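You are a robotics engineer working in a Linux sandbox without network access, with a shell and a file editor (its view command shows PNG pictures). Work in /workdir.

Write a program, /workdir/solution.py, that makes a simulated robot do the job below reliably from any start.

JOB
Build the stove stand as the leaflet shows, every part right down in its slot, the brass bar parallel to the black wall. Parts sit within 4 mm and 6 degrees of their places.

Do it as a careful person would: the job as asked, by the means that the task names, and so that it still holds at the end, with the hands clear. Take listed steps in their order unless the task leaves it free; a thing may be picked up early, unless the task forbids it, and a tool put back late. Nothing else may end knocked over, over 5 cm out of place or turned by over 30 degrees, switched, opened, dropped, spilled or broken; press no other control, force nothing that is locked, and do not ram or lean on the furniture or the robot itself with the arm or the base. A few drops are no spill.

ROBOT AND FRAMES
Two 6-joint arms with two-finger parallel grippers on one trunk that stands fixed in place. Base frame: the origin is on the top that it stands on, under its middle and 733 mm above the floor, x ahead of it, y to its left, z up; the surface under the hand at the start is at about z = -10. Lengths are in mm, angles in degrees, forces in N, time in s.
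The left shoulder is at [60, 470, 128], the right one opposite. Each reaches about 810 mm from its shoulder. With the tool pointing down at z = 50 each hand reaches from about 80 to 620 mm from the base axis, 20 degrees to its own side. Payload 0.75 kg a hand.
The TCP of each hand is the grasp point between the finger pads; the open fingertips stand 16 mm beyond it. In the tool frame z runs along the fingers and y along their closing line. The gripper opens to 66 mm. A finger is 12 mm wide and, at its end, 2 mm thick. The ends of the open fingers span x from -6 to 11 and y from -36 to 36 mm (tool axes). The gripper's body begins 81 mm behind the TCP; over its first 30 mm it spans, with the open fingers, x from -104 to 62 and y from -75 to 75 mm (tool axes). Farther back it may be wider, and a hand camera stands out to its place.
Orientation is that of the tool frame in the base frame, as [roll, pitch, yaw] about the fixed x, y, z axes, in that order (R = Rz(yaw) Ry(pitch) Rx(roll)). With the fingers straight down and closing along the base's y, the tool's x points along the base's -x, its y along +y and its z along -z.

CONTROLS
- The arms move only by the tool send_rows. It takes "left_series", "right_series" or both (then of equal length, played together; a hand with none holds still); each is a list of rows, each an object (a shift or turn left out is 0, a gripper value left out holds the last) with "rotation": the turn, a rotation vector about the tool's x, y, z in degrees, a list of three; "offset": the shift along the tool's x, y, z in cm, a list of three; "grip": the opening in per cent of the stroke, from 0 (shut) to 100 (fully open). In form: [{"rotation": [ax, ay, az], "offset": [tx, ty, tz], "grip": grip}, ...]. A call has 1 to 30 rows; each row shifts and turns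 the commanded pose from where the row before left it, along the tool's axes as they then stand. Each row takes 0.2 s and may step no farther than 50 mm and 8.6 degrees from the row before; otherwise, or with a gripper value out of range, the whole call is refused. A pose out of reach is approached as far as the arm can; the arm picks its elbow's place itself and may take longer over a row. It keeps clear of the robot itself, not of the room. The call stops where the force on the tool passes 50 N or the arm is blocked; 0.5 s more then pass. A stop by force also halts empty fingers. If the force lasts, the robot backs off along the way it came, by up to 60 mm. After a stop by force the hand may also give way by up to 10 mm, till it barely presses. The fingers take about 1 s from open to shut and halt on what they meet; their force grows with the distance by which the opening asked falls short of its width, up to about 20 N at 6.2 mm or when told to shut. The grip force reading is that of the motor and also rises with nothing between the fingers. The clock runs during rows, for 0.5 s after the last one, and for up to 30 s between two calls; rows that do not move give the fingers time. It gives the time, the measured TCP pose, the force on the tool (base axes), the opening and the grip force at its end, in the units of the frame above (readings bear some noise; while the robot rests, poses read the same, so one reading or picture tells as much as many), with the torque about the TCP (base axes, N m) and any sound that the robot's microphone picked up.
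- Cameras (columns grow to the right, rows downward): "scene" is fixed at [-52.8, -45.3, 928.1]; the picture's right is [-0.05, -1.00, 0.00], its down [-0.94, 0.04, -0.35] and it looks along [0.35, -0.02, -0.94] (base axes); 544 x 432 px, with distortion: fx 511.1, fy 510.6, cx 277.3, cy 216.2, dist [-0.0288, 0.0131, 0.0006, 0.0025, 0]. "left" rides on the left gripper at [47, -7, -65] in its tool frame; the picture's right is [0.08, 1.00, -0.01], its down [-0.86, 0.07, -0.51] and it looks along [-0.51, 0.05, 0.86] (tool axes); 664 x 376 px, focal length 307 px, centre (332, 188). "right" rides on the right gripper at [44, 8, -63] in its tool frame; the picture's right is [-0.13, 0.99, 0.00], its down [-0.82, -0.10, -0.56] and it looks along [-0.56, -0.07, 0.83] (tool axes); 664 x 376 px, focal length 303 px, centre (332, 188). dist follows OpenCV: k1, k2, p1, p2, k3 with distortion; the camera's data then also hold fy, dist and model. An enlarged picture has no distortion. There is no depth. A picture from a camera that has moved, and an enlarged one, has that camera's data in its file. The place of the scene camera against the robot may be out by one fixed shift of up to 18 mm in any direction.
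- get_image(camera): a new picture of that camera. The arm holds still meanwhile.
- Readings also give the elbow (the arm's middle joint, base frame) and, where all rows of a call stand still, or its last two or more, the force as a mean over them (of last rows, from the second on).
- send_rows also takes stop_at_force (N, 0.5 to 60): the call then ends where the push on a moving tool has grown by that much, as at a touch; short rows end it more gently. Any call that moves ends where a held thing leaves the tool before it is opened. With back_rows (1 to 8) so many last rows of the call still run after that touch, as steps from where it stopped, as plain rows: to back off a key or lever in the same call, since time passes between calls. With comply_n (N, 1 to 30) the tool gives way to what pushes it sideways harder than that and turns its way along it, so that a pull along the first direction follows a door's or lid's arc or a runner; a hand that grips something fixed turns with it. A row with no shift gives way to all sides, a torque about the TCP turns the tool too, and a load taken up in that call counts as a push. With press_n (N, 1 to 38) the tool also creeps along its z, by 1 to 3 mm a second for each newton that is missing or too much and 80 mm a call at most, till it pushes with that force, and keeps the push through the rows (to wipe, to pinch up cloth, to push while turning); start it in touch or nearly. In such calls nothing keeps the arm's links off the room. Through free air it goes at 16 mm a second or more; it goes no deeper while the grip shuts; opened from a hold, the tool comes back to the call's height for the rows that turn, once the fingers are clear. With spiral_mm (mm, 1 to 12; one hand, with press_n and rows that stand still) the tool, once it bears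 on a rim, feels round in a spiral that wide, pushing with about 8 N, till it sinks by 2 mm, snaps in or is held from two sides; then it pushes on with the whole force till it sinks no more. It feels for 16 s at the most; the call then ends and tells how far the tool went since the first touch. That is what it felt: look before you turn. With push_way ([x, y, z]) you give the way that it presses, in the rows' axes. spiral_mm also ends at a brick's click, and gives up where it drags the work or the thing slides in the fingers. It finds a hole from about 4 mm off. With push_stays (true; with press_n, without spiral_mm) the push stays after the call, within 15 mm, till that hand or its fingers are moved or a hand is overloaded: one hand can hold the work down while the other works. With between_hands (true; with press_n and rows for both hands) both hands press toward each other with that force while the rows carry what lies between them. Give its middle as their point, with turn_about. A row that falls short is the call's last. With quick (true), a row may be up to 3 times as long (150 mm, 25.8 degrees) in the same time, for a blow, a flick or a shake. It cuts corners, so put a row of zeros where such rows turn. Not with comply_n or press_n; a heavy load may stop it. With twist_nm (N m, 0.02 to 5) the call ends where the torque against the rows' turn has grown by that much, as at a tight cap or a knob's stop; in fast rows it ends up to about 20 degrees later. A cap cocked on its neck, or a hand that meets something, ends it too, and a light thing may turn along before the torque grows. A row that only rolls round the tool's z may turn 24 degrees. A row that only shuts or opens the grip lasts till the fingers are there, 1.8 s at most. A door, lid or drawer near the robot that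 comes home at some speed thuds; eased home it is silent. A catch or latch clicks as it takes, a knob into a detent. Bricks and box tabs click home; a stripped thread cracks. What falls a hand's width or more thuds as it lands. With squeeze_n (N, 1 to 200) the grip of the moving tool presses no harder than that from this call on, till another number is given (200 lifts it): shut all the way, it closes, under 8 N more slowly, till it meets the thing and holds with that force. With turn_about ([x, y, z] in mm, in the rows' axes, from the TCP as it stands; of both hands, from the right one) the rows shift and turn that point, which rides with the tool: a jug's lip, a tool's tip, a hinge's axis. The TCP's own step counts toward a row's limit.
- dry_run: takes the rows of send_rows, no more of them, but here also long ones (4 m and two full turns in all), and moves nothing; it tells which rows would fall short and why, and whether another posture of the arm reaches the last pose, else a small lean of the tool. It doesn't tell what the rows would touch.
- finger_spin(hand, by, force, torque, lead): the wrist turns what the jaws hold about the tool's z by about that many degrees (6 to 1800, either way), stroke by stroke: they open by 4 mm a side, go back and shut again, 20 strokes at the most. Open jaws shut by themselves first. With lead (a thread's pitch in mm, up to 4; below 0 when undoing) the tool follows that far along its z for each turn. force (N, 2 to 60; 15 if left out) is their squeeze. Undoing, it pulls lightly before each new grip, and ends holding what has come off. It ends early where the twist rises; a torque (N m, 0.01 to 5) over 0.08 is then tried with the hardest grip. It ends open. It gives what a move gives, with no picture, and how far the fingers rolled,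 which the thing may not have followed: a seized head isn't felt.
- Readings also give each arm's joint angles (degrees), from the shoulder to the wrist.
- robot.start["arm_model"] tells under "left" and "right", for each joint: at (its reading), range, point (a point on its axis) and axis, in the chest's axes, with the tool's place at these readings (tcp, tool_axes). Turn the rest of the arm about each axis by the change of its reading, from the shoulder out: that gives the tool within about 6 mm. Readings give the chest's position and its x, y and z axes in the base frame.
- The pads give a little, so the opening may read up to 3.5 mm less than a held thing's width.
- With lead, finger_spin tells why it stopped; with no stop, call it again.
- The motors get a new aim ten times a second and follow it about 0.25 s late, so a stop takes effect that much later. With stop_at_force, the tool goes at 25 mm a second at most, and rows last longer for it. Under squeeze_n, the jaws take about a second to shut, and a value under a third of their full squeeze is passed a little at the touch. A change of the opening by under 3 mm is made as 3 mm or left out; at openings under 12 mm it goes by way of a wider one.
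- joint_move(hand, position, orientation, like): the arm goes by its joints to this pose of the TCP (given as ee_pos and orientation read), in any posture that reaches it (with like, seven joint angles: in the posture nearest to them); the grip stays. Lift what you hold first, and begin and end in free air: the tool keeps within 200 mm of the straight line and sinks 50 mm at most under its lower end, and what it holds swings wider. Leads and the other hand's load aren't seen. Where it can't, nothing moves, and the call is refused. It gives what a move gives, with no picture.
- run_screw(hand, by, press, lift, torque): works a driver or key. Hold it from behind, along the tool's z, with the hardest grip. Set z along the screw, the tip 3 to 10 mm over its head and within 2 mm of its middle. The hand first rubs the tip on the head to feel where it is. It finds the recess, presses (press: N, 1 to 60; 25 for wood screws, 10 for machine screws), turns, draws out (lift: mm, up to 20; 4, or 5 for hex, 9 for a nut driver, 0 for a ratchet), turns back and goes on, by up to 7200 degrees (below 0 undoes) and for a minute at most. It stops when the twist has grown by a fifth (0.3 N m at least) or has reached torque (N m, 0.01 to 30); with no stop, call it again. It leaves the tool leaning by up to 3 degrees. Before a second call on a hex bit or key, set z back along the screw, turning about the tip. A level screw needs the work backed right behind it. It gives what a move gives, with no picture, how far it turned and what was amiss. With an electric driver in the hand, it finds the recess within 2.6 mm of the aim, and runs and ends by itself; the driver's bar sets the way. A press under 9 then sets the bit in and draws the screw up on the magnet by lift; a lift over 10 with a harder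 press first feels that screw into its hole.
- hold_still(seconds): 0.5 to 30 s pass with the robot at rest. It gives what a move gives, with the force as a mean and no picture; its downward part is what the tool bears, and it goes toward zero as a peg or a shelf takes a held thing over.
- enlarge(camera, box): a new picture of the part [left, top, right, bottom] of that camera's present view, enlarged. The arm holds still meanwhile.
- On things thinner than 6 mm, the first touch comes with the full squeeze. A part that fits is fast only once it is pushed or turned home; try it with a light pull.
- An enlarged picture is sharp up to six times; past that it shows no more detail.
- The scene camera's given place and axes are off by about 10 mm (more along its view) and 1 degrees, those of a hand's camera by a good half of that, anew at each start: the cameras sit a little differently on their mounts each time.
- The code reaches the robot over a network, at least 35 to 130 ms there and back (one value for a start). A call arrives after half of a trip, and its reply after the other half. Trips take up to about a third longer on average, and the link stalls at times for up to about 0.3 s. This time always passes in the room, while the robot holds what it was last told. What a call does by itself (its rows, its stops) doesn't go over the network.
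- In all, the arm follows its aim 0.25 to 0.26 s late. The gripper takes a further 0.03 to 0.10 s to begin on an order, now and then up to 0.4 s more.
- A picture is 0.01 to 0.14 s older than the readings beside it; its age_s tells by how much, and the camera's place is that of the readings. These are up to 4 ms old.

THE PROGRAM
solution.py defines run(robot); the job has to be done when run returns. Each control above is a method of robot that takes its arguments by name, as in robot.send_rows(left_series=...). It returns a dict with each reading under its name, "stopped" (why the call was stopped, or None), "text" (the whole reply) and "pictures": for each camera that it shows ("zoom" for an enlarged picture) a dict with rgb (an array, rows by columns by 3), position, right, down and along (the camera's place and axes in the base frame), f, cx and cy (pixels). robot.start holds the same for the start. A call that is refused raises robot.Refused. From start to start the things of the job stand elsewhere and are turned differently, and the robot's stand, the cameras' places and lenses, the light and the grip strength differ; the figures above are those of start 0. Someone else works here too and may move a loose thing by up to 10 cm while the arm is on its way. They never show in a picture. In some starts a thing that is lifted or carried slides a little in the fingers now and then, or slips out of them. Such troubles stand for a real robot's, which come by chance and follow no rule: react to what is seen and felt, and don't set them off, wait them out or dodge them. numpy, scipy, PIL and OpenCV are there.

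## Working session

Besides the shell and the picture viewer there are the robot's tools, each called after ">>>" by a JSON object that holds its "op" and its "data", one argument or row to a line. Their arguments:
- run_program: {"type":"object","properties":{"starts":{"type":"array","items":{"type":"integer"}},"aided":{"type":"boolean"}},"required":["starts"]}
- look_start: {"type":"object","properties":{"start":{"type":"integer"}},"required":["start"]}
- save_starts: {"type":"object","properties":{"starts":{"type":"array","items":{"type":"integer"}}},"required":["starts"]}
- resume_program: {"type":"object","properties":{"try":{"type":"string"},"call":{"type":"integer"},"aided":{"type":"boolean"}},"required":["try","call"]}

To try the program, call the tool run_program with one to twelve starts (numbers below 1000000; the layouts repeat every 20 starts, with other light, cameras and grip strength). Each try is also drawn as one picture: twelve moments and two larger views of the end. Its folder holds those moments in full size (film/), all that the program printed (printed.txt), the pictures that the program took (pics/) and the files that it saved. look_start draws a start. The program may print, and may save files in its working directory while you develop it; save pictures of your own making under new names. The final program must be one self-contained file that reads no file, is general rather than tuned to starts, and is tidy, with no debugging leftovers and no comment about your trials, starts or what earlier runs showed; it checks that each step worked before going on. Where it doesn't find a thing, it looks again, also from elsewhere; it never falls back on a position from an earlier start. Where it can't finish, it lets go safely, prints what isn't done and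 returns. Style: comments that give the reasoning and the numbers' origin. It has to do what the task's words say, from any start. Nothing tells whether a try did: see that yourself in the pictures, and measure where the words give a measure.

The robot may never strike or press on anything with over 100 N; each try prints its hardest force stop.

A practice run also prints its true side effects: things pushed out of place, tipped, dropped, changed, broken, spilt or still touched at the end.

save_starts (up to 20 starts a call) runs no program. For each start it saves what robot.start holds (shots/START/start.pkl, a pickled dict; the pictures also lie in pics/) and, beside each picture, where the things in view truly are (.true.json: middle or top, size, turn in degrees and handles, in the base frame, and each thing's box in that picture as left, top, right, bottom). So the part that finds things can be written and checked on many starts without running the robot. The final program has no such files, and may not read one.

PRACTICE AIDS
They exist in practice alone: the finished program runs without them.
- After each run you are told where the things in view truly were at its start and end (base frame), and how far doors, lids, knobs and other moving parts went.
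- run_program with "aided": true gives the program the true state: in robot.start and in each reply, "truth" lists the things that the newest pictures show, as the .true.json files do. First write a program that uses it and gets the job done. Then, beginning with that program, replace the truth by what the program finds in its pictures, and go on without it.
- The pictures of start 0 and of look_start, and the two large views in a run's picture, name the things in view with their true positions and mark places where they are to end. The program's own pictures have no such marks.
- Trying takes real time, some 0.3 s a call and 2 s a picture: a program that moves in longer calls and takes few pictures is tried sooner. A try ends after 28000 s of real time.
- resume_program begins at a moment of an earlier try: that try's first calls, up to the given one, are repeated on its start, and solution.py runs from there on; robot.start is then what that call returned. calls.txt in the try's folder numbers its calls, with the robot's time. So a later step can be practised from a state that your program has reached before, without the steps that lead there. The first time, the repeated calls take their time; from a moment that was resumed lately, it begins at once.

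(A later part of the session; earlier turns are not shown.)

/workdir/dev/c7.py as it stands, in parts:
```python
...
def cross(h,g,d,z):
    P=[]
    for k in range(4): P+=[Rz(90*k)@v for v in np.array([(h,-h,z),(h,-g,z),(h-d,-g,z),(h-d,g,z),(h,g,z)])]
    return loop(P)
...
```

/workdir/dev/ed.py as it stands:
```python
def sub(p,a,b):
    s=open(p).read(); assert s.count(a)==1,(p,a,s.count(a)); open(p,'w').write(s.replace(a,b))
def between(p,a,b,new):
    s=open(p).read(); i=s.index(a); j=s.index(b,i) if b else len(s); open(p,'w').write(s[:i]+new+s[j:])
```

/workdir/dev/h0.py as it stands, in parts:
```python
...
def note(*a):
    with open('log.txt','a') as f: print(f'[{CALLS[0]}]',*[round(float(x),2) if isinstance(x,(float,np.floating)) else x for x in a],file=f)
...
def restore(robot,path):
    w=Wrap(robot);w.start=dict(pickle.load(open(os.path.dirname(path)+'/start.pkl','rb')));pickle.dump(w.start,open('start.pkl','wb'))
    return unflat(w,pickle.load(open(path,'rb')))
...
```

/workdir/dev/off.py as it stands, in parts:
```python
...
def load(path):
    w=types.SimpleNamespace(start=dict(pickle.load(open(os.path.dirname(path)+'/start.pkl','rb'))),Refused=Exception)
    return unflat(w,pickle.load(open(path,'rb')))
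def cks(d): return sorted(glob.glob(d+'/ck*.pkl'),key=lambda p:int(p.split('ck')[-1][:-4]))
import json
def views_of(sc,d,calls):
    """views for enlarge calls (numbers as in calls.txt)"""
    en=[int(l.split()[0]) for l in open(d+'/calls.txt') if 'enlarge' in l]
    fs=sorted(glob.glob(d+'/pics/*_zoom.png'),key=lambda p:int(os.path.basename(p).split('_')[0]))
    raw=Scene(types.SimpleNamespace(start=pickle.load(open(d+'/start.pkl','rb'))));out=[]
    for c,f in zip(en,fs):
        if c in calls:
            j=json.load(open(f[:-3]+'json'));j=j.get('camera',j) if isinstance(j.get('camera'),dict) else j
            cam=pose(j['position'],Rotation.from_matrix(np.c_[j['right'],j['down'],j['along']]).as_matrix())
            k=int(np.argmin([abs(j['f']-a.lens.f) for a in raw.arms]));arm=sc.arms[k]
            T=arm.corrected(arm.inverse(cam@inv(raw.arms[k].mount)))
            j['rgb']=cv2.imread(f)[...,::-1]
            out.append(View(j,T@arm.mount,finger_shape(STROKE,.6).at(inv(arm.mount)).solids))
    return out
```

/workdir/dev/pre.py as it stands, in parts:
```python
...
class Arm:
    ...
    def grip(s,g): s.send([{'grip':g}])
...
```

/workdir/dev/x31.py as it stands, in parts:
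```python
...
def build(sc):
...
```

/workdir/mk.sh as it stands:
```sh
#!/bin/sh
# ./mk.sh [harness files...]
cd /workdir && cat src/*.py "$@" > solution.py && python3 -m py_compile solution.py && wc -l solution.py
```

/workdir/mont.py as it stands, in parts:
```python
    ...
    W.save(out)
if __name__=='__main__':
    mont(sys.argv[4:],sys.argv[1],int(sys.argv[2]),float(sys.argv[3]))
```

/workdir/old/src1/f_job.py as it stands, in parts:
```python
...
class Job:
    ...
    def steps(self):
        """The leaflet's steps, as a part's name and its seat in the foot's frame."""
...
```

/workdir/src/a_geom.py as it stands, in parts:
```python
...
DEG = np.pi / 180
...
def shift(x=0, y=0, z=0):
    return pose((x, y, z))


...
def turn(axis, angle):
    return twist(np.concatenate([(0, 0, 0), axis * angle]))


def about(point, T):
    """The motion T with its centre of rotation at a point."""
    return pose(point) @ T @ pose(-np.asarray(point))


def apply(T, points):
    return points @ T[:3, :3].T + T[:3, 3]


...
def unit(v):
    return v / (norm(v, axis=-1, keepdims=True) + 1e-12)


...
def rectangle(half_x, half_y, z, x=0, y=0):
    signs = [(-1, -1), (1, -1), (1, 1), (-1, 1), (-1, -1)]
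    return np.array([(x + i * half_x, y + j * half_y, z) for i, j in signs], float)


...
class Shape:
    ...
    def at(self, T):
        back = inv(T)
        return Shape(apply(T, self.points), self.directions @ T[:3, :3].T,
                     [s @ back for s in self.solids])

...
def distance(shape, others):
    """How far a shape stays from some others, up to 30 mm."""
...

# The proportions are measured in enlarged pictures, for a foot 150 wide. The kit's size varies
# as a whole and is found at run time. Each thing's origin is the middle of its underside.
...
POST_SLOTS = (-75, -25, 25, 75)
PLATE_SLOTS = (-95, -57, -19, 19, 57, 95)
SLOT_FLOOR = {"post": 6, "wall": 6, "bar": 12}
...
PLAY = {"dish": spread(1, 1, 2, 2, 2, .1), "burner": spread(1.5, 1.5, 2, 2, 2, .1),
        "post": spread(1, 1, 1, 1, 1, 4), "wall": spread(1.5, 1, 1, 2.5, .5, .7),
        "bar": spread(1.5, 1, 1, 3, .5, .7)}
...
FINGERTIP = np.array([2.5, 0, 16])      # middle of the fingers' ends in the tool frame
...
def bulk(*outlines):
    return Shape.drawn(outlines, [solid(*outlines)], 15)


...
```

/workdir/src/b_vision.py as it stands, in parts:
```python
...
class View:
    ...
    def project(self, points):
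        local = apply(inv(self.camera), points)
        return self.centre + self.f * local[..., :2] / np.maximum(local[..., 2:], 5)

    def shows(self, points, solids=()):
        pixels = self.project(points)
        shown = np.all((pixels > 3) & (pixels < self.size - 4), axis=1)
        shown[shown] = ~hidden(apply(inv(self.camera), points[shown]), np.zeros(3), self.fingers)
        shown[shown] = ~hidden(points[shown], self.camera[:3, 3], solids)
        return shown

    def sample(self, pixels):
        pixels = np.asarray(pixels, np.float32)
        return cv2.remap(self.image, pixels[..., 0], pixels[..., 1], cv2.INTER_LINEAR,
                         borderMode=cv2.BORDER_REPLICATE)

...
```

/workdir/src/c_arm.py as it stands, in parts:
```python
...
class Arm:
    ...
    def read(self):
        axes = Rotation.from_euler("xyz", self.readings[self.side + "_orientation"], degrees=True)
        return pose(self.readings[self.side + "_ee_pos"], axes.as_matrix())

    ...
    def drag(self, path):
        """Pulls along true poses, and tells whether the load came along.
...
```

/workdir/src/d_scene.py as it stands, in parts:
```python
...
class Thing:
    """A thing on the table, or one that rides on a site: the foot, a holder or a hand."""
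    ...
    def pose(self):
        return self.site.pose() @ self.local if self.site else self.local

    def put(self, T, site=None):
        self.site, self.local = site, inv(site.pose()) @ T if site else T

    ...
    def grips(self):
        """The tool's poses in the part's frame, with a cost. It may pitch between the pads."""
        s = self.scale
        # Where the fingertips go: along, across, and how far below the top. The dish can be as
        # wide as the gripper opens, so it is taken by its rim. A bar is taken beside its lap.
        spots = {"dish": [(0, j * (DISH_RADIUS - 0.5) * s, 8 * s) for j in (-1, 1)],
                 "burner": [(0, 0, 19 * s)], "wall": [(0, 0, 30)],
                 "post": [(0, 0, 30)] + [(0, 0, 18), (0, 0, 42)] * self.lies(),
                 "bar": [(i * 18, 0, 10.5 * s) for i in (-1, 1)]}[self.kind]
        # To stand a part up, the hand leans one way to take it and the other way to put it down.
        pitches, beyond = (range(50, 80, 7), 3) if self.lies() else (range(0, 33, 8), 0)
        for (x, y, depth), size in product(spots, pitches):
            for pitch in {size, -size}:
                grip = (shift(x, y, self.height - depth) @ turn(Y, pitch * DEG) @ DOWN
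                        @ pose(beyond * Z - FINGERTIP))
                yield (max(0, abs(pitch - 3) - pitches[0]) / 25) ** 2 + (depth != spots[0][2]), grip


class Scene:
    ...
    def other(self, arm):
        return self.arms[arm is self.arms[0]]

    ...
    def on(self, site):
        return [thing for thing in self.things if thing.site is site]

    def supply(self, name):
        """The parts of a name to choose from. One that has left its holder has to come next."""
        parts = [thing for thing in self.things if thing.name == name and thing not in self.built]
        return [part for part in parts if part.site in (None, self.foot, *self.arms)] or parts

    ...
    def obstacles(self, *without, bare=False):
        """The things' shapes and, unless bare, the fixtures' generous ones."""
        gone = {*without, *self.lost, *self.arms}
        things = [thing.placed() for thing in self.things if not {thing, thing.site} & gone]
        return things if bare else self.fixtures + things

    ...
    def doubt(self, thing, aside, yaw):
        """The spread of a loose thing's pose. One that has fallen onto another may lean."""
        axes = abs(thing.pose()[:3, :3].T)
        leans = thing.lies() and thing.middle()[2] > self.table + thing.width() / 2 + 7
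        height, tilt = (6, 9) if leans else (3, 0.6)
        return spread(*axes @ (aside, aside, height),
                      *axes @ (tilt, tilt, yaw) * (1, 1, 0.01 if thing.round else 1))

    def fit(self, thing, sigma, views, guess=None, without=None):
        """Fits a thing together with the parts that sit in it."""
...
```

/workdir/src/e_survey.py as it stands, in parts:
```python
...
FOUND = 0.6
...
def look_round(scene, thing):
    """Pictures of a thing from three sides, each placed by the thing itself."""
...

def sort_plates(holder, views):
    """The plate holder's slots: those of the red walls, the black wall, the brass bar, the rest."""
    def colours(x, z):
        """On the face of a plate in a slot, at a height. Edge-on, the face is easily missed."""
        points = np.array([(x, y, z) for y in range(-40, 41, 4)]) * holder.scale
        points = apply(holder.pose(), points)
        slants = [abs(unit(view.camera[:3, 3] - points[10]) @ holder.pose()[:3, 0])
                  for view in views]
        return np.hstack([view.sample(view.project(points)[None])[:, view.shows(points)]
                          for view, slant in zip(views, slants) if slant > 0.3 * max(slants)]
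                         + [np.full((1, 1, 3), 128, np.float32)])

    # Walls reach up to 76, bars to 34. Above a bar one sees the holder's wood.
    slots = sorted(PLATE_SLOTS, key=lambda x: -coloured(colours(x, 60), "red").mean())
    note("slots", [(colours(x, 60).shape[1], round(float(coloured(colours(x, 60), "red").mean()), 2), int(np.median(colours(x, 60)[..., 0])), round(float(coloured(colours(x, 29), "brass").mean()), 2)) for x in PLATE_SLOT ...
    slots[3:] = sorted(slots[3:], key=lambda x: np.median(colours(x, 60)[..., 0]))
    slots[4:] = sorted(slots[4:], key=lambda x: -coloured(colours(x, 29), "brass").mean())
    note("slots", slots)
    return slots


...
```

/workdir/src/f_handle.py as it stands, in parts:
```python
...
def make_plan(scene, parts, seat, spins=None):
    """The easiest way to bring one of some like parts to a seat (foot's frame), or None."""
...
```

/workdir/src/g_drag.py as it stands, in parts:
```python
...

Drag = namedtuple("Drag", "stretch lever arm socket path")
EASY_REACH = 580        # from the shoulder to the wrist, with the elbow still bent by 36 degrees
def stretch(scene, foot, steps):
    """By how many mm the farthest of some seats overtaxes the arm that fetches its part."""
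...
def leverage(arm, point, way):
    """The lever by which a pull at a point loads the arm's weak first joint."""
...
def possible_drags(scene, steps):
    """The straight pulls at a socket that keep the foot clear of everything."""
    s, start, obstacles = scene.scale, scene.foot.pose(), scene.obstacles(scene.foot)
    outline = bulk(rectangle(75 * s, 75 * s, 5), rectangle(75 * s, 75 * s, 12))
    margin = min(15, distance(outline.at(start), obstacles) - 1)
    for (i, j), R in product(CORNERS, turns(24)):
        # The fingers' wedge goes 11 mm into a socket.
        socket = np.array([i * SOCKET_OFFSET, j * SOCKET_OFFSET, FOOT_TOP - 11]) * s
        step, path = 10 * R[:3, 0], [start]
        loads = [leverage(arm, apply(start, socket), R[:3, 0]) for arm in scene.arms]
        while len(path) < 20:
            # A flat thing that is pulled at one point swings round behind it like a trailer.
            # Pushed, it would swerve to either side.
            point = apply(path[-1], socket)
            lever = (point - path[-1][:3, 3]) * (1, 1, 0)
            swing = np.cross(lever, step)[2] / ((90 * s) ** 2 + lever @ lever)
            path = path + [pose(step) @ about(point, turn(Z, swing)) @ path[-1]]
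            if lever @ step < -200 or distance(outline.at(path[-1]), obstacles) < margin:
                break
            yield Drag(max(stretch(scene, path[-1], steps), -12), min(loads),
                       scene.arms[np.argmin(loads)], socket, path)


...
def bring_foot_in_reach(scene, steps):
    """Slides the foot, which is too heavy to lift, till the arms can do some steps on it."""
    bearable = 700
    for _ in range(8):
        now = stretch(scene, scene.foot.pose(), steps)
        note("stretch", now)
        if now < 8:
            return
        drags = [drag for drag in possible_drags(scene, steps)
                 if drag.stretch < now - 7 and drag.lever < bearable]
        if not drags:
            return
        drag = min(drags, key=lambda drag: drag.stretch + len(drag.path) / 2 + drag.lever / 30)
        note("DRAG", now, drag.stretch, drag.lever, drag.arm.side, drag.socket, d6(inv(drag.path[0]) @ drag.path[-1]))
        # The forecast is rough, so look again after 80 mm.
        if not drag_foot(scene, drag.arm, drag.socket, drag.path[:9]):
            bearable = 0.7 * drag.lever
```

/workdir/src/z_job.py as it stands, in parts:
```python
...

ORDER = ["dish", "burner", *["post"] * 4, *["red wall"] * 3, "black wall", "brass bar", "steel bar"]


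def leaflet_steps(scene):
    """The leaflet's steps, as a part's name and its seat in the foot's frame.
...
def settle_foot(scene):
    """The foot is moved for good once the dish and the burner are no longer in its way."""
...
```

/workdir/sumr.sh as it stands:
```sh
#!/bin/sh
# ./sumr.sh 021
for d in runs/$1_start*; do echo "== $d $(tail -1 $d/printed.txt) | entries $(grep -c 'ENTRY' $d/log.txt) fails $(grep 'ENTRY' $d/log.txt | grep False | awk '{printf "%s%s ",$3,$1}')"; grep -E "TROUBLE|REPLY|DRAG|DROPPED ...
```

View /tmp/m1.png

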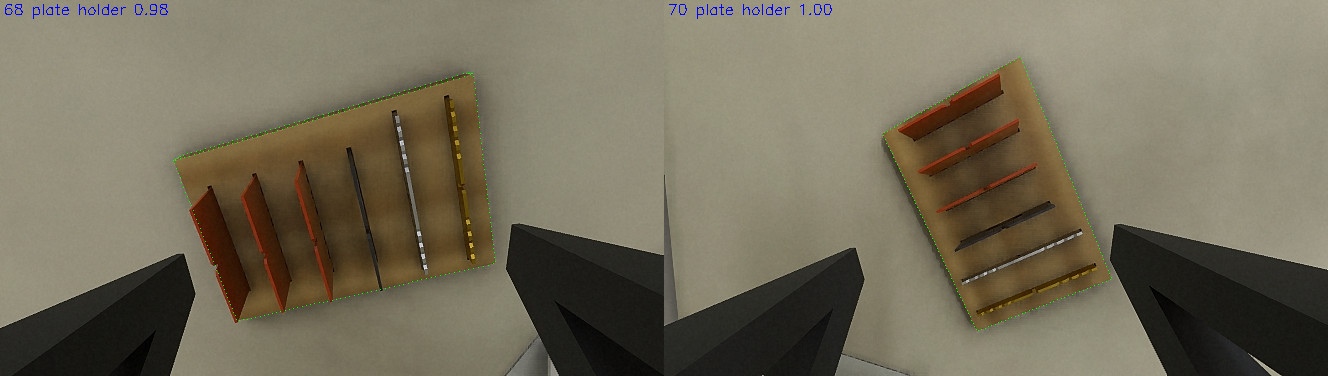

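View /workdir/runs/028_start96/film.png

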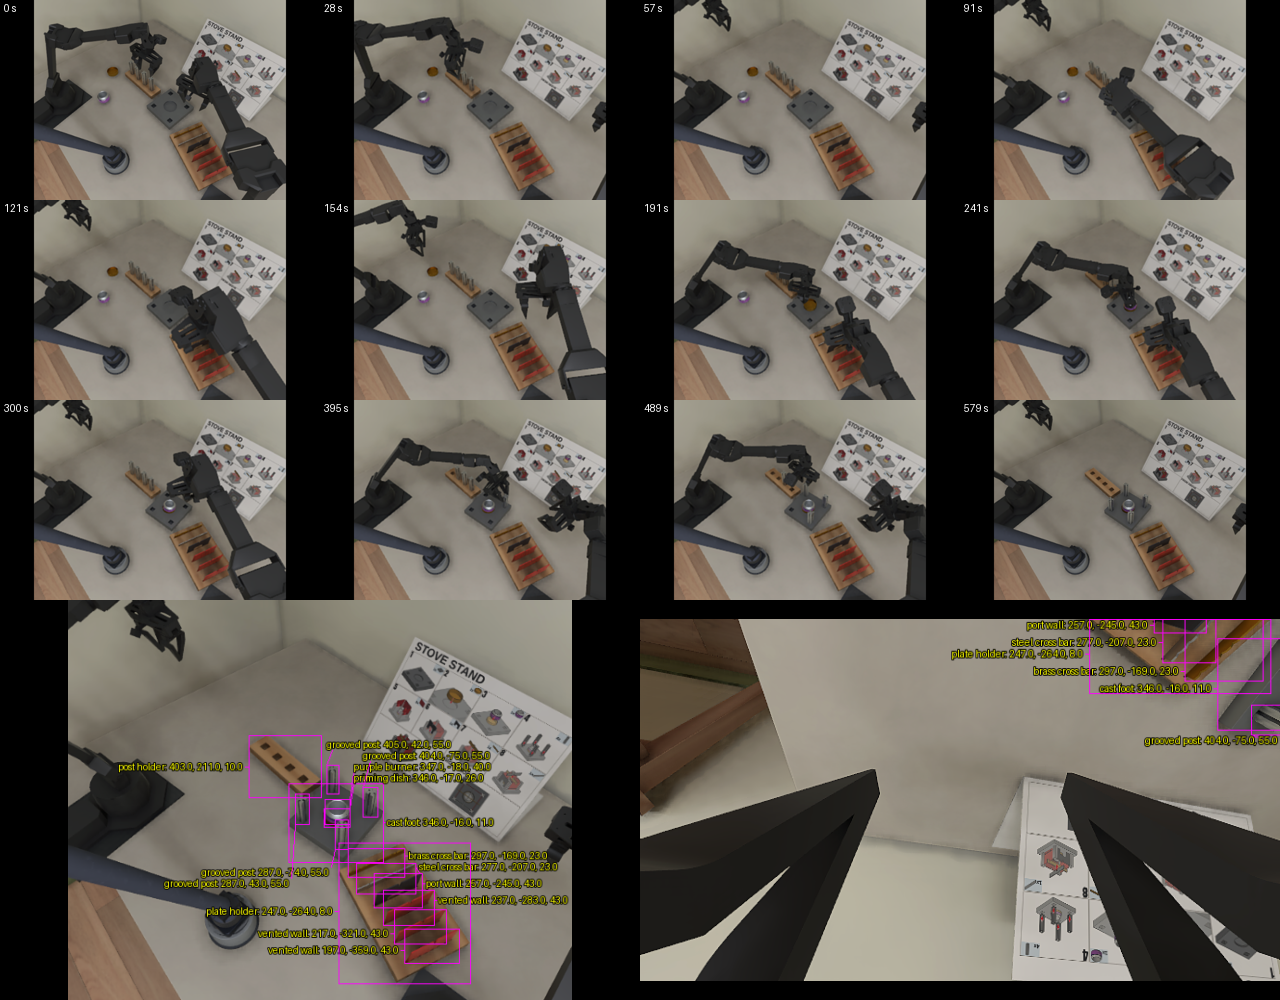

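```bash
cd /workdir/dev && cat > col2.py <<'EOF'
from off import *
import re
for d in sorted(glob.glob('/workdir/runs/02[1368]_start*')):
    c=cks(d)
    if not c: continue
    try: sc=load(c[0])
    except Exception as e: print(d,e);continue
    log=open(d+'/log.txt').read().split('\n')
    n=int(re.match(r'\[(\d+)',[l for l in log if 'slots' in l][0]).group(1))
    calls=sorted({int(re.match(r'\[(\d+)',l).group(1)) for l in log if '    plate holder' in l and int(re.match(r'\[(\d+)',l).group(1))<=n})[-3:]
    h=[t for t in sc.things if t.name=='plate holder'][0]
    vs=views_of(sc,d,calls)
    for v in vs:
        f=sc.fit(h,sc.doubt(h,5,1.5),[v]);v.camera=h.pose()@inv(f.pose)@v.camera
    def col(x,z):
        P=apply(h.pose(),np.array([(x,y,z) for y in range(-40,41,4)])*h.scale)
        sl=[abs(unit(v.camera[:3,3]-P[10])@h.pose()[:3,0]) for v in vs]
        return np.log(5+np.median(np.hstack([v.sample(v.project(P)[None])[:,v.shows(P)] for v,s in zip(vs,sl) if s>.3*max(sl)])[0],axis=0))
    o=PLATE_SLOTS if h.pose()[1,0]>0 else PLATE_SLOTS[::-1]
    U=np.array([col(x,60) for x in o]);L=np.array([col(x,29) for x in o])
    print(d[-11:],len(vs),'r-g',U[:,0]-U[:,1],'r',U[3:,0],'r-b',(U[:,0]-U[:,2])[3:],'low r-b',(L[:,0]-L[:,2])[4:])
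EOF
python3 col2.py; cd ..; for n in dish burner "plate holder" "post holder"; do echo $n $(for f in runs/02[68]_*/log.txt; do grep -m1 "candidate $n" $f | sed "s/.*candidate $n //" | cut -d' ' -f1; done | sort -n); done
```

```text
021_start60 1 r-g [1.01 0.94 1.08 0.16 0.27 0.03] r [3.75 4.8  5.11] r-b [0.17 0.56 0.12] low r-b [0.44 1.97]
021_start61 1 r-g [0.87 0.88 1.1  0.18 0.29 0.07] r [3.65 4.86 5.19] r-b [0.19 0.67 0.1 ] low r-b [0.62 2.82]
021_start63 1 r-g [nan nan nan nan nan nan] r [nan nan nan] r-b [nan nan nan] low r-b [ nan 0.17]
021_start65 1 r-g [ 0.92  1.12  1.17  0.05  0.35 -0.04] r [3.57 4.41 5.08] r-b [0.09 1.21 0.09] low r-b [0.1  2.54]
021_start66 1 r-g [ 0.89  0.76  0.57 -0.02  0.15  0.15] r [3.9  4.32 4.67] r-b [0.04 0.47 0.49] low r-b [0.03 1.19]
021_start67 1 r-g [0.83 0.91 0.82 0.14 0.24 0.06] r [3.75 4.88 5.14] r-b [0.14 0.46 0.1 ] low r-b [0.42 1.53]
021_start71 1 r-g [ nan  nan  nan  nan 0.02 0.02] r [ nan 4.96 4.95] r-b [ nan 0.06 0.07] low r-b [0.06 0.05]
021_start72 1 r-g [0.84 0.95 0.85 0.1  0.23 0.  ] r [3.79 4.78 5.  ] r-b [0.17 0.58 0.07] low r-b [0.41 2.12]
021_start73 1 r-g [nan nan nan nan nan nan] r [nan nan nan] r-b [nan nan nan] low r-b [nan nan]
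021_start74 2 r-g [nan nan nan nan nan nan] r [nan nan nan] r-b [nan nan nan] low r-b [nan nan]
021_start76 1 r-g [  nan   nan   nan   nan -0.02 -0.02] r [ nan 5.43 4.17] r-b [  nan -0.01 -0.02] low r-b [-0.02 -0.  ]
021_start77 1 r-g [0.79 0.7  0.83 0.12 0.17 0.03] r [3.69 4.86 5.3 ] r-b [0.24 0.56 0.21] low r-b [0.53 1.71]
023_start60 3 r-g [1.2  1.2  1.25 0.14 0.47 0.03] r [3.57 4.73 5.26] r-b [0.13 1.03 0.09] low r-b [0.36 2.12]
023_start61 3 r-g [1.12 1.21 1.25 0.17 0.5  0.07] r [3.7  4.9  5.24] r-b [0.14 1.53 0.11] low r-b [0.13 2.91]
023_start63 3 r-g [nan nan nan nan nan nan] r [nan nan nan] r-b [nan nan nan] low r-b [nan nan]
023_start68 3 r-g [0.93 1.08 1.15 0.21 0.41 0.07] r [3.75 4.78 5.16] r-b [0.35 1.08 0.22] low r-b [0.41 2.03]
023_start69 3 r-g [ nan  nan  nan 0.04 0.04 0.1 ] r [5.37 5.29 5.04] r-b [0.08 0.08 0.16] low r-b [0.08 0.08]
023_start70 3 r-g [nan nan nan nan nan nan] r [nan nan nan] r-b [nan nan nan] low r-b [nan nan]
023_start72 3 r-g [0.88 0.84 0.97 0.15 0.22 0.03] r [3.79 4.81 4.98] r-b [0.23 0.55 0.1 ] low r-b [0.25 1.97]
023_start75 3 r-g [1.04 0.72 0.78 0.19 0.2  0.04] r [3.72 4.93 5.14] r-b [0.39 0.6  0.21] low r-b [0.6  1.82]
023_start77 3 r-g [0.67 0.84 0.97 0.1  0.28 0.02] r [3.71 4.69 5.36] r-b [0.2  0.91 0.2 ] low r-b [0.5  1.69]
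023_start78 3 r-g [ 0.59  0.8   0.71  0.06  0.17 -0.02] r [3.8  4.76 4.82] r-b [0.13 0.48 0.14] low r-b [0.19 1.67]
023_start79 3 r-g [0.85 0.71 0.67 0.08 0.16 0.03] r [4.23 5.15 5.37] r-b [0.15 0.42 0.08] low r-b [0.25 1.4 ]
026_start80 3 r-g [0.73 0.72 0.72 0.04 0.14 0.15] r [4.23 4.52 4.66] r-b [0.18 0.46 0.49] low r-b [0.1  1.29]
026_start81 3 r-g [nan nan nan nan nan nan] r [nan nan nan] r-b [nan nan nan] low r-b [nan nan]
026_start82 3 r-g [0.97 0.86 0.84 0.32 0.32 0.14] r [4.11 5.16 5.15] r-b [0.5  0.73 0.34] low r-b [0.59 1.83]
026_start83 3 r-g [ nan  nan  nan  nan 0.03 0.02] r [ nan 5.06 3.68] r-b [ nan 0.11 0.09] low r-b [0.11 0.09]
026_start84 3 r-g [ 1.09  1.13  1.23  0.1   0.25 -0.  ] r [3.87 4.9  5.22] r-b [0.13 0.6  0.12] low r-b [0.4  1.91]
026_start85 3 r-g [ nan  nan  nan 0.1  0.11 0.11] r [5.37 5.35 5.24] r-b [0.19 0.19 0.2 ] low r-b [0.19 0.19]
026_start86 3 r-g [nan nan nan nan nan nan] r [nan nan nan] r-b [nan nan nan] low r-b [ nan 0.21]
026_start87 3 r-g [ nan  nan  nan  nan  nan 0.03] r [ nan  nan 5.28] r-b [ nan  nan 0.21] low r-b [0.21 0.22]
026_start88 3 r-g [ 1.14  1.04  1.11  0.08  0.09 -0.03] r [3.53 4.83 4.98] r-b [0.19 0.48 0.21] low r-b [0.57 1.9 ]
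026_start89 3 r-g [0.94 0.88 0.77 0.13 0.19 0.18] r [3.86 4.61 4.84] r-b [0.22 0.44 0.42] low r-b [0.07 1.48]
028_start90 3 r-g [1.   1.   1.12 0.27 0.27 0.08] r [3.74 4.94 5.07] r-b [0.41 0.68 0.16] low r-b [0.5  2.62]
028_start91 3 r-g [0.94 0.9  1.02 0.14 0.44 0.02] r [3.33 4.45 4.9 ] r-b [0.17 1.8  0.05] low r-b [0.08 1.79]
028_start92 3 r-g [0.71 0.97 1.14 0.15 0.48 0.02] r [3.59 4.62 5.12] r-b [0.21 2.03 0.1 ] low r-b [0.09 1.74]
028_start93 3 r-g [nan nan nan nan nan nan] r [nan nan nan] r-b [nan nan nan] low r-b [nan nan]
028_start94 3 r-g [1.02 0.81 0.88 0.12 0.26 0.14] r [3.97 4.93 5.11] r-b [0.18 0.57 0.27] low r-b [0.18 1.68]
028_start95 3 r-g [ nan  nan  nan  nan 0.03 0.04] r [ nan 5.09 5.09] r-b [ nan 0.18 0.18] low r-b [0.18 0.18]
028_start96 3 r-g [  nan   nan -0.01 -0.01 -0.01 -0.01] r [5.11 5.07 5.01] r-b [0.04 0.04 0.05] low r-b [0.05 0.05]
028_start97 3 r-g [ 0.92  0.99  1.01  0.04  0.19 -0.06] r [3.25 4.58 4.86] r-b [ 0.06  0.49 -0.03] low r-b [0.41 2.16]
028_start98 3 r-g [0.99 0.99 0.96 0.11 0.23 0.03] r [3.61 4.85 5.04] r-b [0.27 0.73 0.21] low r-b [0.52 2.02]
028_start99 3 r-g [ nan  nan  nan  nan 0.03 0.03] r [ nan 4.97 4.93] r-b [ nan 0.06 0.06] low r-b [0.06 0.07]
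dish 0.75 0.76 0.81 0.82 0.84 0.85 0.87 0.88 0.9 0.91 0.92 0.93 0.93 0.95 0.95 0.95 0.95 0.98 1.0 1.02
burner 0.35 0.75 0.76 0.8 0.81 0.82 0.83 0.87 0.88 0.9 0.9 0.9 0.92 0.93 0.93 0.94 0.96 0.96 0.97 1.0
plate holder 0.66 0.67 0.7 0.71 0.71 0.72 0.73 0.73 0.74 0.75 0.75 0.76 0.77 0.78 0.79 0.83 0.83 0.83 0.84 0.85
post holder 0.66 0.67 0.68 0.7 0.72 0.72 0.73 0.74 0.74 0.75 0.75 0.75 0.75 0.76 0.77 0.77 0.77 0.79 0.79 0.84
numpy/_core/fromnumeric.py:3860: RuntimeWarning: Mean of empty slice.
  return _methods._mean(a, axis=axis, dtype=dtype,
numpy/_core/_methods.py:136: RuntimeWarning: invalid value encountered in divide
  ret = um.true_divide(
```

```bash
cd /workdir/dev && sed -i 's/def views_of(sc,d,calls):/def views_of(sc,d,calls,K=None):/; s/;arm=sc.arms\[k\]/;k=k if K is None else K;arm=sc.arms[k]/' off.py && sed -i "s/views_of(sc,d,calls)/views_of(sc,d,calls,1)/; s/02\[1368\]/02[368]/; s/^    print(d\[-11:\].*/    q=U@(1,-1.3,.3);print(d[-11:],'red margin %.2f'%(q[:3].min()-q[3:].max()),'plain %.2f'%((U@(1,-1,0))[:3].min()-(U@(1,-1,0))[3:].max()),'black %.2f'%(U[4:,0].min()-U[3,0]),'brass %.2f'%np.diff((L@(1,0,-1))[4:])[0])/" col2.py && python3 col2.py 2>&1 | awk '{printf "%s %s %s %s %s | ",$1,$4,$6,$8,$10}'; cat ed.py
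```

```text
023_start60 0.85 0.73 1.16 1.76 | 023_start61 0.81 0.63 1.21 2.79 | 023_start63 0.80 0.44 1.08 1.52 | 023_start68 0.64 0.52 1.03 1.62 | 023_start69 0.51 0.58 0.63 1.60 | 023_start70 0.68 0.67 1.16 1.96 | 023_start72 0.61 0.62 1.02 1.72 | 023_start75 0.45 0.52 1.21 1.22 | 023_start77 0.46 0.39 0.98 1.19 | 023_start78 0.47 0.42 0.96 1.48 | 023_start79 0.49 0.51 0.92 1.14 | 026_start80 0.55 0.57 0.29 1.19 | 026_start81 0.58 0.57 1.05 1.35 | 026_start82 0.43 0.52 1.04 1.24 | 026_start83 0.53 0.57 1.22 1.65 | 026_start84 0.91 0.83 1.03 1.51 | 026_start85 0.60 0.61 1.13 1.90 | 026_start86 0.49 0.50 1.12 1.35 | 026_start87 0.42 0.45 0.77 1.27 | 026_start88 0.94 0.95 1.31 1.33 | 026_start89 0.50 0.58 0.75 1.41 | 028_start90 0.57 0.72 1.20 2.12 | 028_start91 0.65 0.46 1.12 1.71 | 028_start92 0.48 0.23 1.03 1.65 | 028_start93 0.63 0.57 1.27 1.42 | 028_start94 0.48 0.54 0.95 1.50 | 028_start95 0.28 0.41 0.69 1.56 | 028_start96 0.60 0.58 0.83 1.48 | 028_start97 0.78 0.73 1.32 1.75 | 028_start98 0.69 0.73 1.24 1.50 | 028_start99 0.62 0.63 1.01 1.43 | def sub(p,a,b):
    s=open(p).read(); assert s.count(a)==1,(p,a,s.count(a)); open(p,'w').write(s.replace(a,b))
def between(p,a,b,new):
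    s=open(p).read(); i=s.index(a); j=s.index(b,i) if b else len(s); open(p,'w').write(s[:i]+new+s[j:])
```

```bash
cd /workdir/dev && cp col2.py col3.py && python3 - <<'EOF'
from ed import *
between('col3.py','    q=U@',None,'''    def sup(n,x):
        t=Thing(n,sc.scale,shift(x*sc.scale,0,SLOT_FLOOR[n.split()[-1]]*sc.scale)@turn(Z,90*DEG),h);return sc.fit(t,PLAY[t.kind],vs).support
    W=np.array([sup('black wall',x) for x in o]);B=np.array([sup('brass bar',x) for x in o])
    print(d[-11:],W,B,'%.2f %.2f'%(W[:4].min()-W[4:].max(),(W-B)[:4].min()-(W-B)[4:].max()),'red-black %.2f'%((U@(1,-1,0))[:3].min()-(U@(1,-1,0))[3]))
''')
EOF
python3 col3.py 2>&1
```

```text
023_start60 [0.86 0.92 0.89 0.96 0.45 0.27] [0.4  0.46 0.37 0.47 0.97 0.95] 0.41 0.98 red-black 1.06
023_start61 [0.95 0.96 0.95 0.68 0.25 0.19] [0.37 0.23 0.4  0.12 0.99 0.58] 0.43 0.94 red-black 0.95
023_start63 [0.98 0.96 0.89 0.7  0.31 0.21] [0.53 0.28 0.23 0.3  0.89 0.6 ] 0.39 0.79 red-black 0.86
023_start68 [0.93 0.95 0.93 0.81 0.55 0.31] [0.47 0.44 0.34 0.41 0.85 0.9 ] 0.25 0.69 red-black 0.72
023_start69 [0.88 0.92 0.97 0.78 0.73 0.62] [0.48 0.52 0.49 0.56 0.92 0.93] 0.05 0.41 red-black 0.61
023_start70 [0.86 0.84 0.87 0.93 0.46 0.15] [0.56 0.61 0.61 0.3  0.8  0.87] 0.38 0.57 red-black 0.77
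023_start72 [0.92 0.94 0.94 0.74 0.63 0.5 ] [0.44 0.46 0.58 0.3  0.91 0.95] 0.11 0.65 red-black 0.69
023_start75 [0.82 0.93 0.97 0.75 0.54 0.35] [0.56 0.48 0.53 0.5  0.9  0.85] 0.21 0.61 red-black 0.53
023_start77 [0.97 0.95 0.95 0.81 0.42 0.36] [0.42 0.47 0.42 0.49 0.96 0.79] 0.39 0.74 red-black 0.57
023_start78 [0.95 0.92 0.92 0.94 0.38 0.44] [0.44 0.46 0.53 0.46 0.93 0.84] 0.48 0.79 red-black 0.53
023_start79 [0.89 0.94 0.92 0.74 0.63 0.58] [0.53 0.51 0.55 0.62 0.92 0.93] 0.12 0.42 red-black 0.59
026_start80 [0.9  0.96 0.96 0.76 0.68 0.64] [0.25 0.5  0.4  0.42 0.93 0.91] 0.07 0.58 red-black 0.68
026_start81 [0.96 0.9  0.95 0.77 0.42 0.56] [0.49 0.45 0.48 0.32 0.88 0.83] 0.22 0.72 red-black 0.67
026_start82 [0.89 0.92 0.94 0.85 0.52 0.45] [0.33 0.46 0.39 0.41 0.85 0.72] 0.33 0.71 red-black 0.52
026_start83 [0.94 0.94 0.95 0.95 0.44 0.46] [0.55 0.5  0.26 0.6  0.95 0.65] 0.48 0.55 red-black 0.65
026_start84 [0.88 0.9  0.89 0.75 0.35 0.08] [0.45 0.39 0.41 0.49 0.91 0.74] 0.41 0.83 red-black 0.99
026_start85 [0.92 0.98 0.96 0.72 0.3  0.45] [0.59 0.59 0.42 0.53 0.9  0.74] 0.27 0.48 red-black 0.71
026_start86 [0.94 0.89 0.86 0.85 0.42 0.57] [0.46 0.46 0.66 0.52 0.95 0.92] 0.27 0.55 red-black 0.57
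026_start87 [0.86 0.91 0.94 0.85 0.57 0.54] [0.45 0.43 0.51 0.56 0.98 0.92] 0.28 0.66 red-black 0.56
026_start88 [0.88 0.94 0.94 0.65 0.28 0.2 ] [0.36 0.43 0.44 0.34 0.94 0.86] 0.37 0.97 red-black 0.97
026_start89 [0.84 0.94 0.92 0.66 0.48 0.59] [0.41 0.44 0.44 0.44 0.93 0.88] 0.07 0.51 red-black 0.64
028_start90 [0.94 0.94 0.93 0.72 0.42 0.41] [0.46 0.46 0.35 0.31 0.9  0.81] 0.31 0.82 red-black 0.73
028_start91 [0.9  0.91 0.93 0.75 0.58 0.39] [0.39 0.4  0.36 0.49 0.95 0.93] 0.17 0.63 red-black 0.76
028_start92 [0.97 0.96 0.96 0.89 0.58 0.43] [0.48 0.46 0.57 0.52 0.93 0.85] 0.32 0.73 red-black 0.56
028_start93 [0.78 0.81 0.89 0.8  0.85 0.71] [0.32 0.37 0.47 0.51 0.93 0.89] -0.07 0.37 red-black 0.67
028_start94 [0.96 0.92 0.92 0.77 0.54 0.55] [0.49 0.43 0.52 0.55 0.91 0.84] 0.22 0.52 red-black 0.69
028_start95 [0.95 0.96 0.97 0.9  0.93 0.89] [0.53 0.58 0.6  0.48 0.97 0.93] -0.03 0.41 red-black 0.49
028_start96 [0.93 0.98 0.98 0.85 0.64 0.6 ] [0.47 0.47 0.5  0.52 0.89 0.82] 0.21 0.55 red-black 0.64
028_start97 [0.92 0.97 0.92 0.73 0.52 0.25] [0.46 0.56 0.54 0.55 0.94 0.79] 0.21 0.61 red-black 0.89
028_start98 [0.77 0.9  0.88 0.71 0.35 0.31] [0.36 0.47 0.47 0.48 0.93 0.71] 0.36 0.62 red-black 0.85
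028_start99 [0.93 0.94 0.93 0.7  0.52 0.49] [0.41 0.48 0.46 0.44 0.93 0.75] 0.18 0.53 red-black 0.71
```

```bash
cd /workdir && grep "candidate burner" $(grep -l "candidate burner 0.35" runs/02[68]*/log.txt) /dev/null | cut -c1-130; cd dev && python3 - <<'EOF'
from ed import *
p='../src/e_survey.py'
between(p,'def sort_plates',None,'''def slotted(holder, name, x):
    """A part as it would stand in one of a holder's slots."""
    slot = pose(np.array([x, 0, SLOT_FLOOR[name.split()[-1]]]) * holder.scale)
    return Thing(name, holder.scale, slot @ turn(Z, 90 * DEG), holder)


def sort_plates(scene, holder, views):
    """The slots of the red walls, the black wall, the brass bar and the steel bar.

    Colours shift from start to start, so the plates are only compared with each other.
    """
    def support(name, x):
        part = slotted(holder, name, x)
        return scene.fit(part, PLAY[part.kind], views).support

    def colour(x, z):
        """The log of the colour on a plate's face at a height. Edge-on, it is easily missed."""
        points = np.array([(x, y, z) for y in range(-40, 41, 4)]) * holder.scale
        points = apply(holder.pose(), points)
        slants = [abs(unit(view.camera[:3, 3] - points[10]) @ holder.pose()[:3, 0])
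                  for view in views]
        samples = [view.sample(view.project(points)[None])[0, view.shows(points)]
                   for view, slant in zip(views, slants) if slant > 0.3 * max(slants)]
        return np.log(5 + np.median(np.vstack([*samples, (128, 128, 128)]), axis=0))

    # Walls reach up to 76 and bars to 34.
    slots = sorted(PLATE_SLOTS, key=lambda x: support("brass bar", x) - support("black wall", x))
    note("slots", slots, [colour(x, 60) @ (1, -1, 0) for x in slots[:4]], [colour(x, 29) @ (1, 0, -1) for x in slots[4:]])
    return (sorted(slots[:4], key=lambda x: colour(x, 60) @ (-1, 1, 0))
            + sorted(slots[4:], key=lambda x: colour(x, 29) @ (-1, 0, 1)))


def stock(scene, holder):
    """Sees which part stands in which slot of a holder, and how."""
    views = look_round(scene, holder)
    if holder.name == "post holder":
        names, slots = ["post"] * 4, POST_SLOTS
    else:
        names, slots = PLATES, sort_plates(scene, holder, views)
    scene.things += [slotted(holder, name, x) for name, x in zip(names, slots)]
    for part in scene.on(holder):
        fit = scene.fit(part, PLAY[part.kind], views)
        if fit.support > FOUND:
            part.put(fit.pose, holder)
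''')
sub('../src/z_job.py','''ORDER = ["dish", "burner", *["post"] * 4, *["red wall"] * 3, "black wall", "brass bar", "steel bar"]


''','')
sub('../src/a_geom.py','''# The proportions are measured''','''# The parts in the order of the leaflet's steps.
PLATES = ["red wall"] * 3 + ["black wall", "brass bar", "steel bar"]
ORDER = ["dish", "burner"] + ["post"] * 4 + PLATES

# The proportions are measured''')
EOF
cd .. && ./mk.sh dev/h0.py && cd dev && cat > mc2.py <<'EOF'
from off import *
import multiprocessing as mp
cv2.setNumThreads(1)
def at2(d):
    for c in cks(d):
        sc=load(c)
        if len(sc.built)==2: return c
DS=sorted(glob.glob('/workdir/runs/02[68]_start*'))
CK=[at2(d) for d in DS]
def outl(t):
    lo,hi=t.shape.bounds;return bulk(rectangle(hi[0],hi[1],5),rectangle(hi[0],hi[1],12)).at(t.pose())
def scene(i,k):
    r=np.random.default_rng(1000*i+k)
    for _ in range(200):
        sc=load(CK[i])
        if k<4:
            for t in sc.things[:3]: t.put(shift(*r.normal(size=2)*3)@t.pose()@turn(Z,r.normal()*DEG))
            return sc,r
        for t,a in zip(sc.things[:3],(45,12,12)): t.put(shift(*r.uniform(-25,25,2))@t.pose()@turn(Z,r.uniform(-a,a)*DEG))
        if distance(outl(sc.foot),sc.obstacles(sc.foot))>15: return sc,r
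    return None,r
def job(a):
    sc,r=scene(*a)
    if sc is None: return a,0,0,[],30
    n=[0];worst=[30];strong=r.uniform(330,900)
    def drag_foot(sc,arm,socket,path):
        n[0]+=1;lev=leverage(arm,apply(path[0],socket),unit(apply(path[-1],socket)-apply(path[0],socket)))
        ok=lev<strong;L=(len(path)-1)*10-r.uniform(3,9) if ok else 3
        way=unit(apply(path[-1],socket)-apply(path[0],socket));way=apply(turn(Z,r.normal()*3*DEG),way);T=path[0];g=r.uniform(.7,1.4)
        for _ in range(10):
            p=apply(T,socket);l=(p-T[:3,3])*(1,1,0);st=way*L/10
            T=pose(st)@about(p,turn(Z,g*np.cross(l,st)[2]/((90*sc.scale)**2+l@l)))@T
            sc.foot.put(T);worst[0]=min(worst[0],distance(outl(sc.foot),sc.obstacles(sc.foot)))
        return ok
    S.drag_foot=drag_foot
    S.settle_foot(sc);bad=[];st=S.stretch(sc,sc.foot.pose(),sc.steps[2:]);top=0
    for name,seat in sc.steps[2:]:
        p=S.make_plan(sc,sc.supply(name),seat)
        if not p: bad.append(name)
        else: top=max(top,p.cost)
        part=p.part if p else sc.supply(name)[0]
        part.put(sc.foot.pose()@seat,sc.foot);sc.built[part]=seat
    return a,n[0],round(st),bad,round(worst[0]),round(top,1)
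if __name__=='__main__':
    t=time.time();K=eval(sys.argv[1]);I=eval(sys.argv[2]) if len(sys.argv)>2 else range(20)
    with mp.Pool(2) as P: R=[x for x in P.map(job,[(i,k) for i in I for k in K],1) if len(x)==6]
    for x in R:
        if x[3]: print(x)
    print('n',len(R),'bad',sum(bool(x[3]) for x in R),'drags',np.bincount([x[1] for x in R]),'touch',sum(x[4]<0 for x in R),min(x[4] for x in R),'cost>2',sum(x[5]>2 for x in R),'stretch>25',sum(x[2]>25 for x in R),'%.0fs'%(time.time()-t))
EOF
OMP_NUM_THREADS=1 OPENBLAS_NUM_THREADS=1 timeout 560 python3 mc2.py "range(2,14)"
```

```text
runs/028_start93/log.txt:[82] candidate burner 0.35 [386.   -78.    10.91] [0. 0. 1.] 0.0
runs/028_start93/log.txt:[82] candidate burner 0.33 [137.   306.    10.91] [0. 0. 1.] 0.0
runs/028_start93/log.txt:[82] candidate burner 0.28 [701.   249.    10.91] [0. 0. 1.] 0.0
runs/028_start93/log.txt:[105] candidate burner 0.58 [272.   378.    10.91] [0. 0. 1.] 0.0
runs/028_start93/log.txt:[145] candidate burner 0.91 [212.21 356.84  10.91] [0. 0. 1.] 0.0
2029 solution.py
((1, 9), 2, 113, ['post', 'red wall'], 16, np.float64(1.8))
((1, 10), 3, 94, ['post'], 17, np.float64(1.8))
((10, 4), 0, -5, ['red wall'], 30, np.float64(1.2))
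((10, 10), 0, -22, ['red wall'], 30, np.float64(2.8))
((10, 12), 0, 5, ['red wall'], 30, np.float64(0.9))
((16, 4), 0, 38, ['red wall'], 30, np.float64(2.1))
n 240 bad 6 drags [70 91 27 37  9  4  2] touch 0 7 cost>2 10 stretch>25 12 139s
```

```bash
cd /workdir/dev && python3 - <<'EOF'
from ed import *
p='../src/d_scene.py'
sub(p,'''"burner": [(0, 0, 19 * s)], "wall": [(0, 0, 30)],''','''"burner": [(0, 0, 19 * s)], "wall": [(0, 0, 30), (-18, 0, 20), (18, 0, 20)],''')
sub(p,'range(0, 33, 8)','range(0, 49, 8)')
p='../src/g_drag.py'
sub(p,'"stretch lever arm socket path"','"cost stretch lever arm socket path"')
sub(p,'''    """The straight pulls at a socket that keep the foot clear of everything."""''','''    """The straight pulls at a socket that keep the foot clear of everything, best by 15 mm."""''')
sub(p,'''    margin = min(15, distance(outline.at(start), obstacles) - 1)
''','''    margin = min(3, distance(outline.at(start), obstacles) - 1)
''')
sub(p,'step, path = 10 * R[:3, 0], [start]','step, path, room = 10 * R[:3, 0], [start], 15')
sub(p,'''            if lever @ step < -200 or distance(outline.at(path[-1]), obstacles) < margin:
                break
            yield Drag(max(stretch(scene, path[-1], steps), -12), min(loads),
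                       scene.arms[np.argmin(loads)], socket, path)
''','''            room = min(room, distance(outline.at(path[-1]), obstacles))
            if lever @ step < -200 or room < margin:
                break
            rest = max(stretch(scene, path[-1], steps), -12)
            yield Drag(rest + len(path) / 2 + min(loads) / 30 - 1.5 * room, rest, min(loads),
                       scene.arms[np.argmin(loads)], socket, path)
''')
sub(p,'key=lambda drag: drag.stretch + len(drag.path) / 2 + drag.lever / 30','key=lambda drag: drag.cost')
EOF
cd .. && ./mk.sh dev/h0.py && cd dev && export OMP_NUM_THREADS=1 OPENBLAS_NUM_THREADS=1 && timeout 400 python3 mc2.py "range(2,14)"; cat > t96.py <<'EOF'
from off import *
sc=load(cks('/workdir/runs/028_start96')[-1])
for name,seat in sc.steps[6:]:
    p=make_plan(sc,sc.supply(name),seat);print(name,p and (round(p.cost,2),p.arm.side,round(np.arcsin(p.grip[2,0])/DEG),apply(p.grip,FINGERTIP)))
    part=p.part if p else sc.supply(name)[0]
    part.put(sc.foot.pose()@seat,sc.foot);sc.built[part]=seat
EOF
python3 t96.py
```

```text
2031 solution.py
((10, 10), 0, -22, ['red wall'], 30, np.float64(2.6))
n 240 bad 1 drags [69 92 42 28  3  2  0  3  1] touch 1 -1 cost>2 5 stretch>25 0 147s
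red wall (np.float64(4.17), 'right', 40, array([-18.  ,   0.  ,  58.33]))
red wall (np.float64(0.81), 'right', 16, array([ 0.  ,  0.  , 48.33]))
red wall (np.float64(0.09), 'right', 0, array([ 0.  ,  0.  , 48.33]))
black wall (np.float64(0.26), 'right', 0, array([ 0.  ,  0.  , 48.33]))
brass bar (np.float64(0.28), 'right', 8, array([18.  ,  0.  , 12.87]))
steel bar (np.float64(0.21), 'right', 8, array([18.  ,  0.  , 12.87]))
```

```bash
cd /workdir && sed -n '313,316p' runs/028_start96/calls.txt | cut -c1-100; cat > dev/x32.py <<'EOF'


def run(robot):
    sc=restore(robot,'/workdir/runs/028_start96/ck314.pkl')
    try: build(sc);print('built')
    except Trouble as t: print(t)
EOF
./mk.sh dev/h0.py dev/x32.py
```

```text
313 544.4 s enlarge
314 544.6 s enlarge
315 545.9 s send_rows
316 546.9 s send_rows
2037 solution.py
```

>>> {"op": "resume_program", "data": {
  "try": "028_start96",
  "call": 314
}}

```text
start 96: the program ran to its end; ended at 842 s after 188 calls; force stops 0; side effects: none; picture: runs/029_start96/film.png
truly, at the start (base frame, mm): cast foot middle [360.0, -19.0, 11.0], turned 80.0 degrees; priming dish middle [365.0, 410.0, 6.0], turned -5.0 degrees; purple burner middle [198.0, 299.0, 17.0], turned -39.0 degrees; grooved post middle [418.0, 293.0, 56.0], turned 82.0 degrees; grooved post middle [409.0, 237.0, 56.0], turned -99.0 degrees; grooved post middle [400.0, 182.0, 56.0], turned -4.0 degrees; grooved post middle [391.0, 126.0, 56.0], turned -15.0 degrees; vented wall middle [197.0, -359.0, 43.0], turned 152.0 degrees; vented wall middle [217.0, -321.0, 43.0], turned 152.0 degrees; vented wall middle [237.0, -283.0, 43.0], turned 152.0 degrees; port wall middle [257.0, -245.0, 43.0], turned 152.0 degrees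; brass cross bar middle [297.0, -169.0, 23.0], turned 152.0 degrees; steel cross bar middle [277.0, -207.0, 23.0], turned 152.0 degrees; post holder middle [405.0, 210.0, 10.0], turned -99.0 degrees; plate holder middle [247.0, -264.0, 8.0], turned -118.0 degrees; leaflet middle [687.0, -159.0, 135.0], turned -101.0 degrees
truly, at the end (base frame, mm): cast foot middle [346.0, -16.0, 11.0], turned 90.0 degrees; priming dish middle [346.0, -17.0, 26.0], turned 26.0 degrees; purple burner middle [347.0, -18.0, 40.0], turned 170.0 degrees; grooved post middle [404.0, -75.0, 55.0], turned 180.0 degrees; grooved post middle [287.0, -74.0, 55.0], turned 0.0 degrees; grooved post middle [288.0, 43.0, 55.0], turned -91.0 degrees; grooved post middle [405.0, 42.0, 55.0], turned 180.0 degrees; vented wall middle [345.0, 42.0, 64.0], turned 0.0 degrees; vented wall middle [403.0, -16.0, 64.0], turned 90.0 degrees; vented wall middle [345.0, -75.0, 64.0], turned 180.0 degrees; port wall middle [287.0, -17.0, 64.0], turned -91.0 degrees; brass cross bar middle [345.0, -17.0, 102.0], turned 90.0 degrees; steel cross bar middle [345.0, -17.0, 102.0], turned 0.0 degrees; post holder middle [403.0, 211.0, 10.0], turned -100.0 degrees; plate holder middle [246.0, -265.0, 8.0], turned -118.0 degrees
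built
```

```bash
cd /workdir && ./sumr.sh 029; grep -E "PLAN|grip wall|aligned|ENTRY" runs/029_start96/log.txt | head -6 | cut -c1-130; ./mk.sh dev/h0.py
```

```text
== runs/029_start96 built | entries 6 fails 
[314] PLAN red wall right 4.17 40.0
[329] grip wall [ 0.5   0.11  1.51 -0.41  0.24 -0.01] [0.8, 0.8, 0.8, 0.48]
[332] grip wall [ 0.37  0.19  1.81 -0.32  0.41 -0.12] [0.75, 0.75, 0.75, 0.49]
[335] aligned [ 0.31 -0.18  1.38  0.   -0.08 -0.19] [0. 0. 0.]
[336] ENTRY wall True [ 0.28 -0.28 -6.44  0.22 -0.1  -0.01] [0.6 2.3 2.7]
[348] PLAN red wall right 0.85 16.0
2031 solution.py
```

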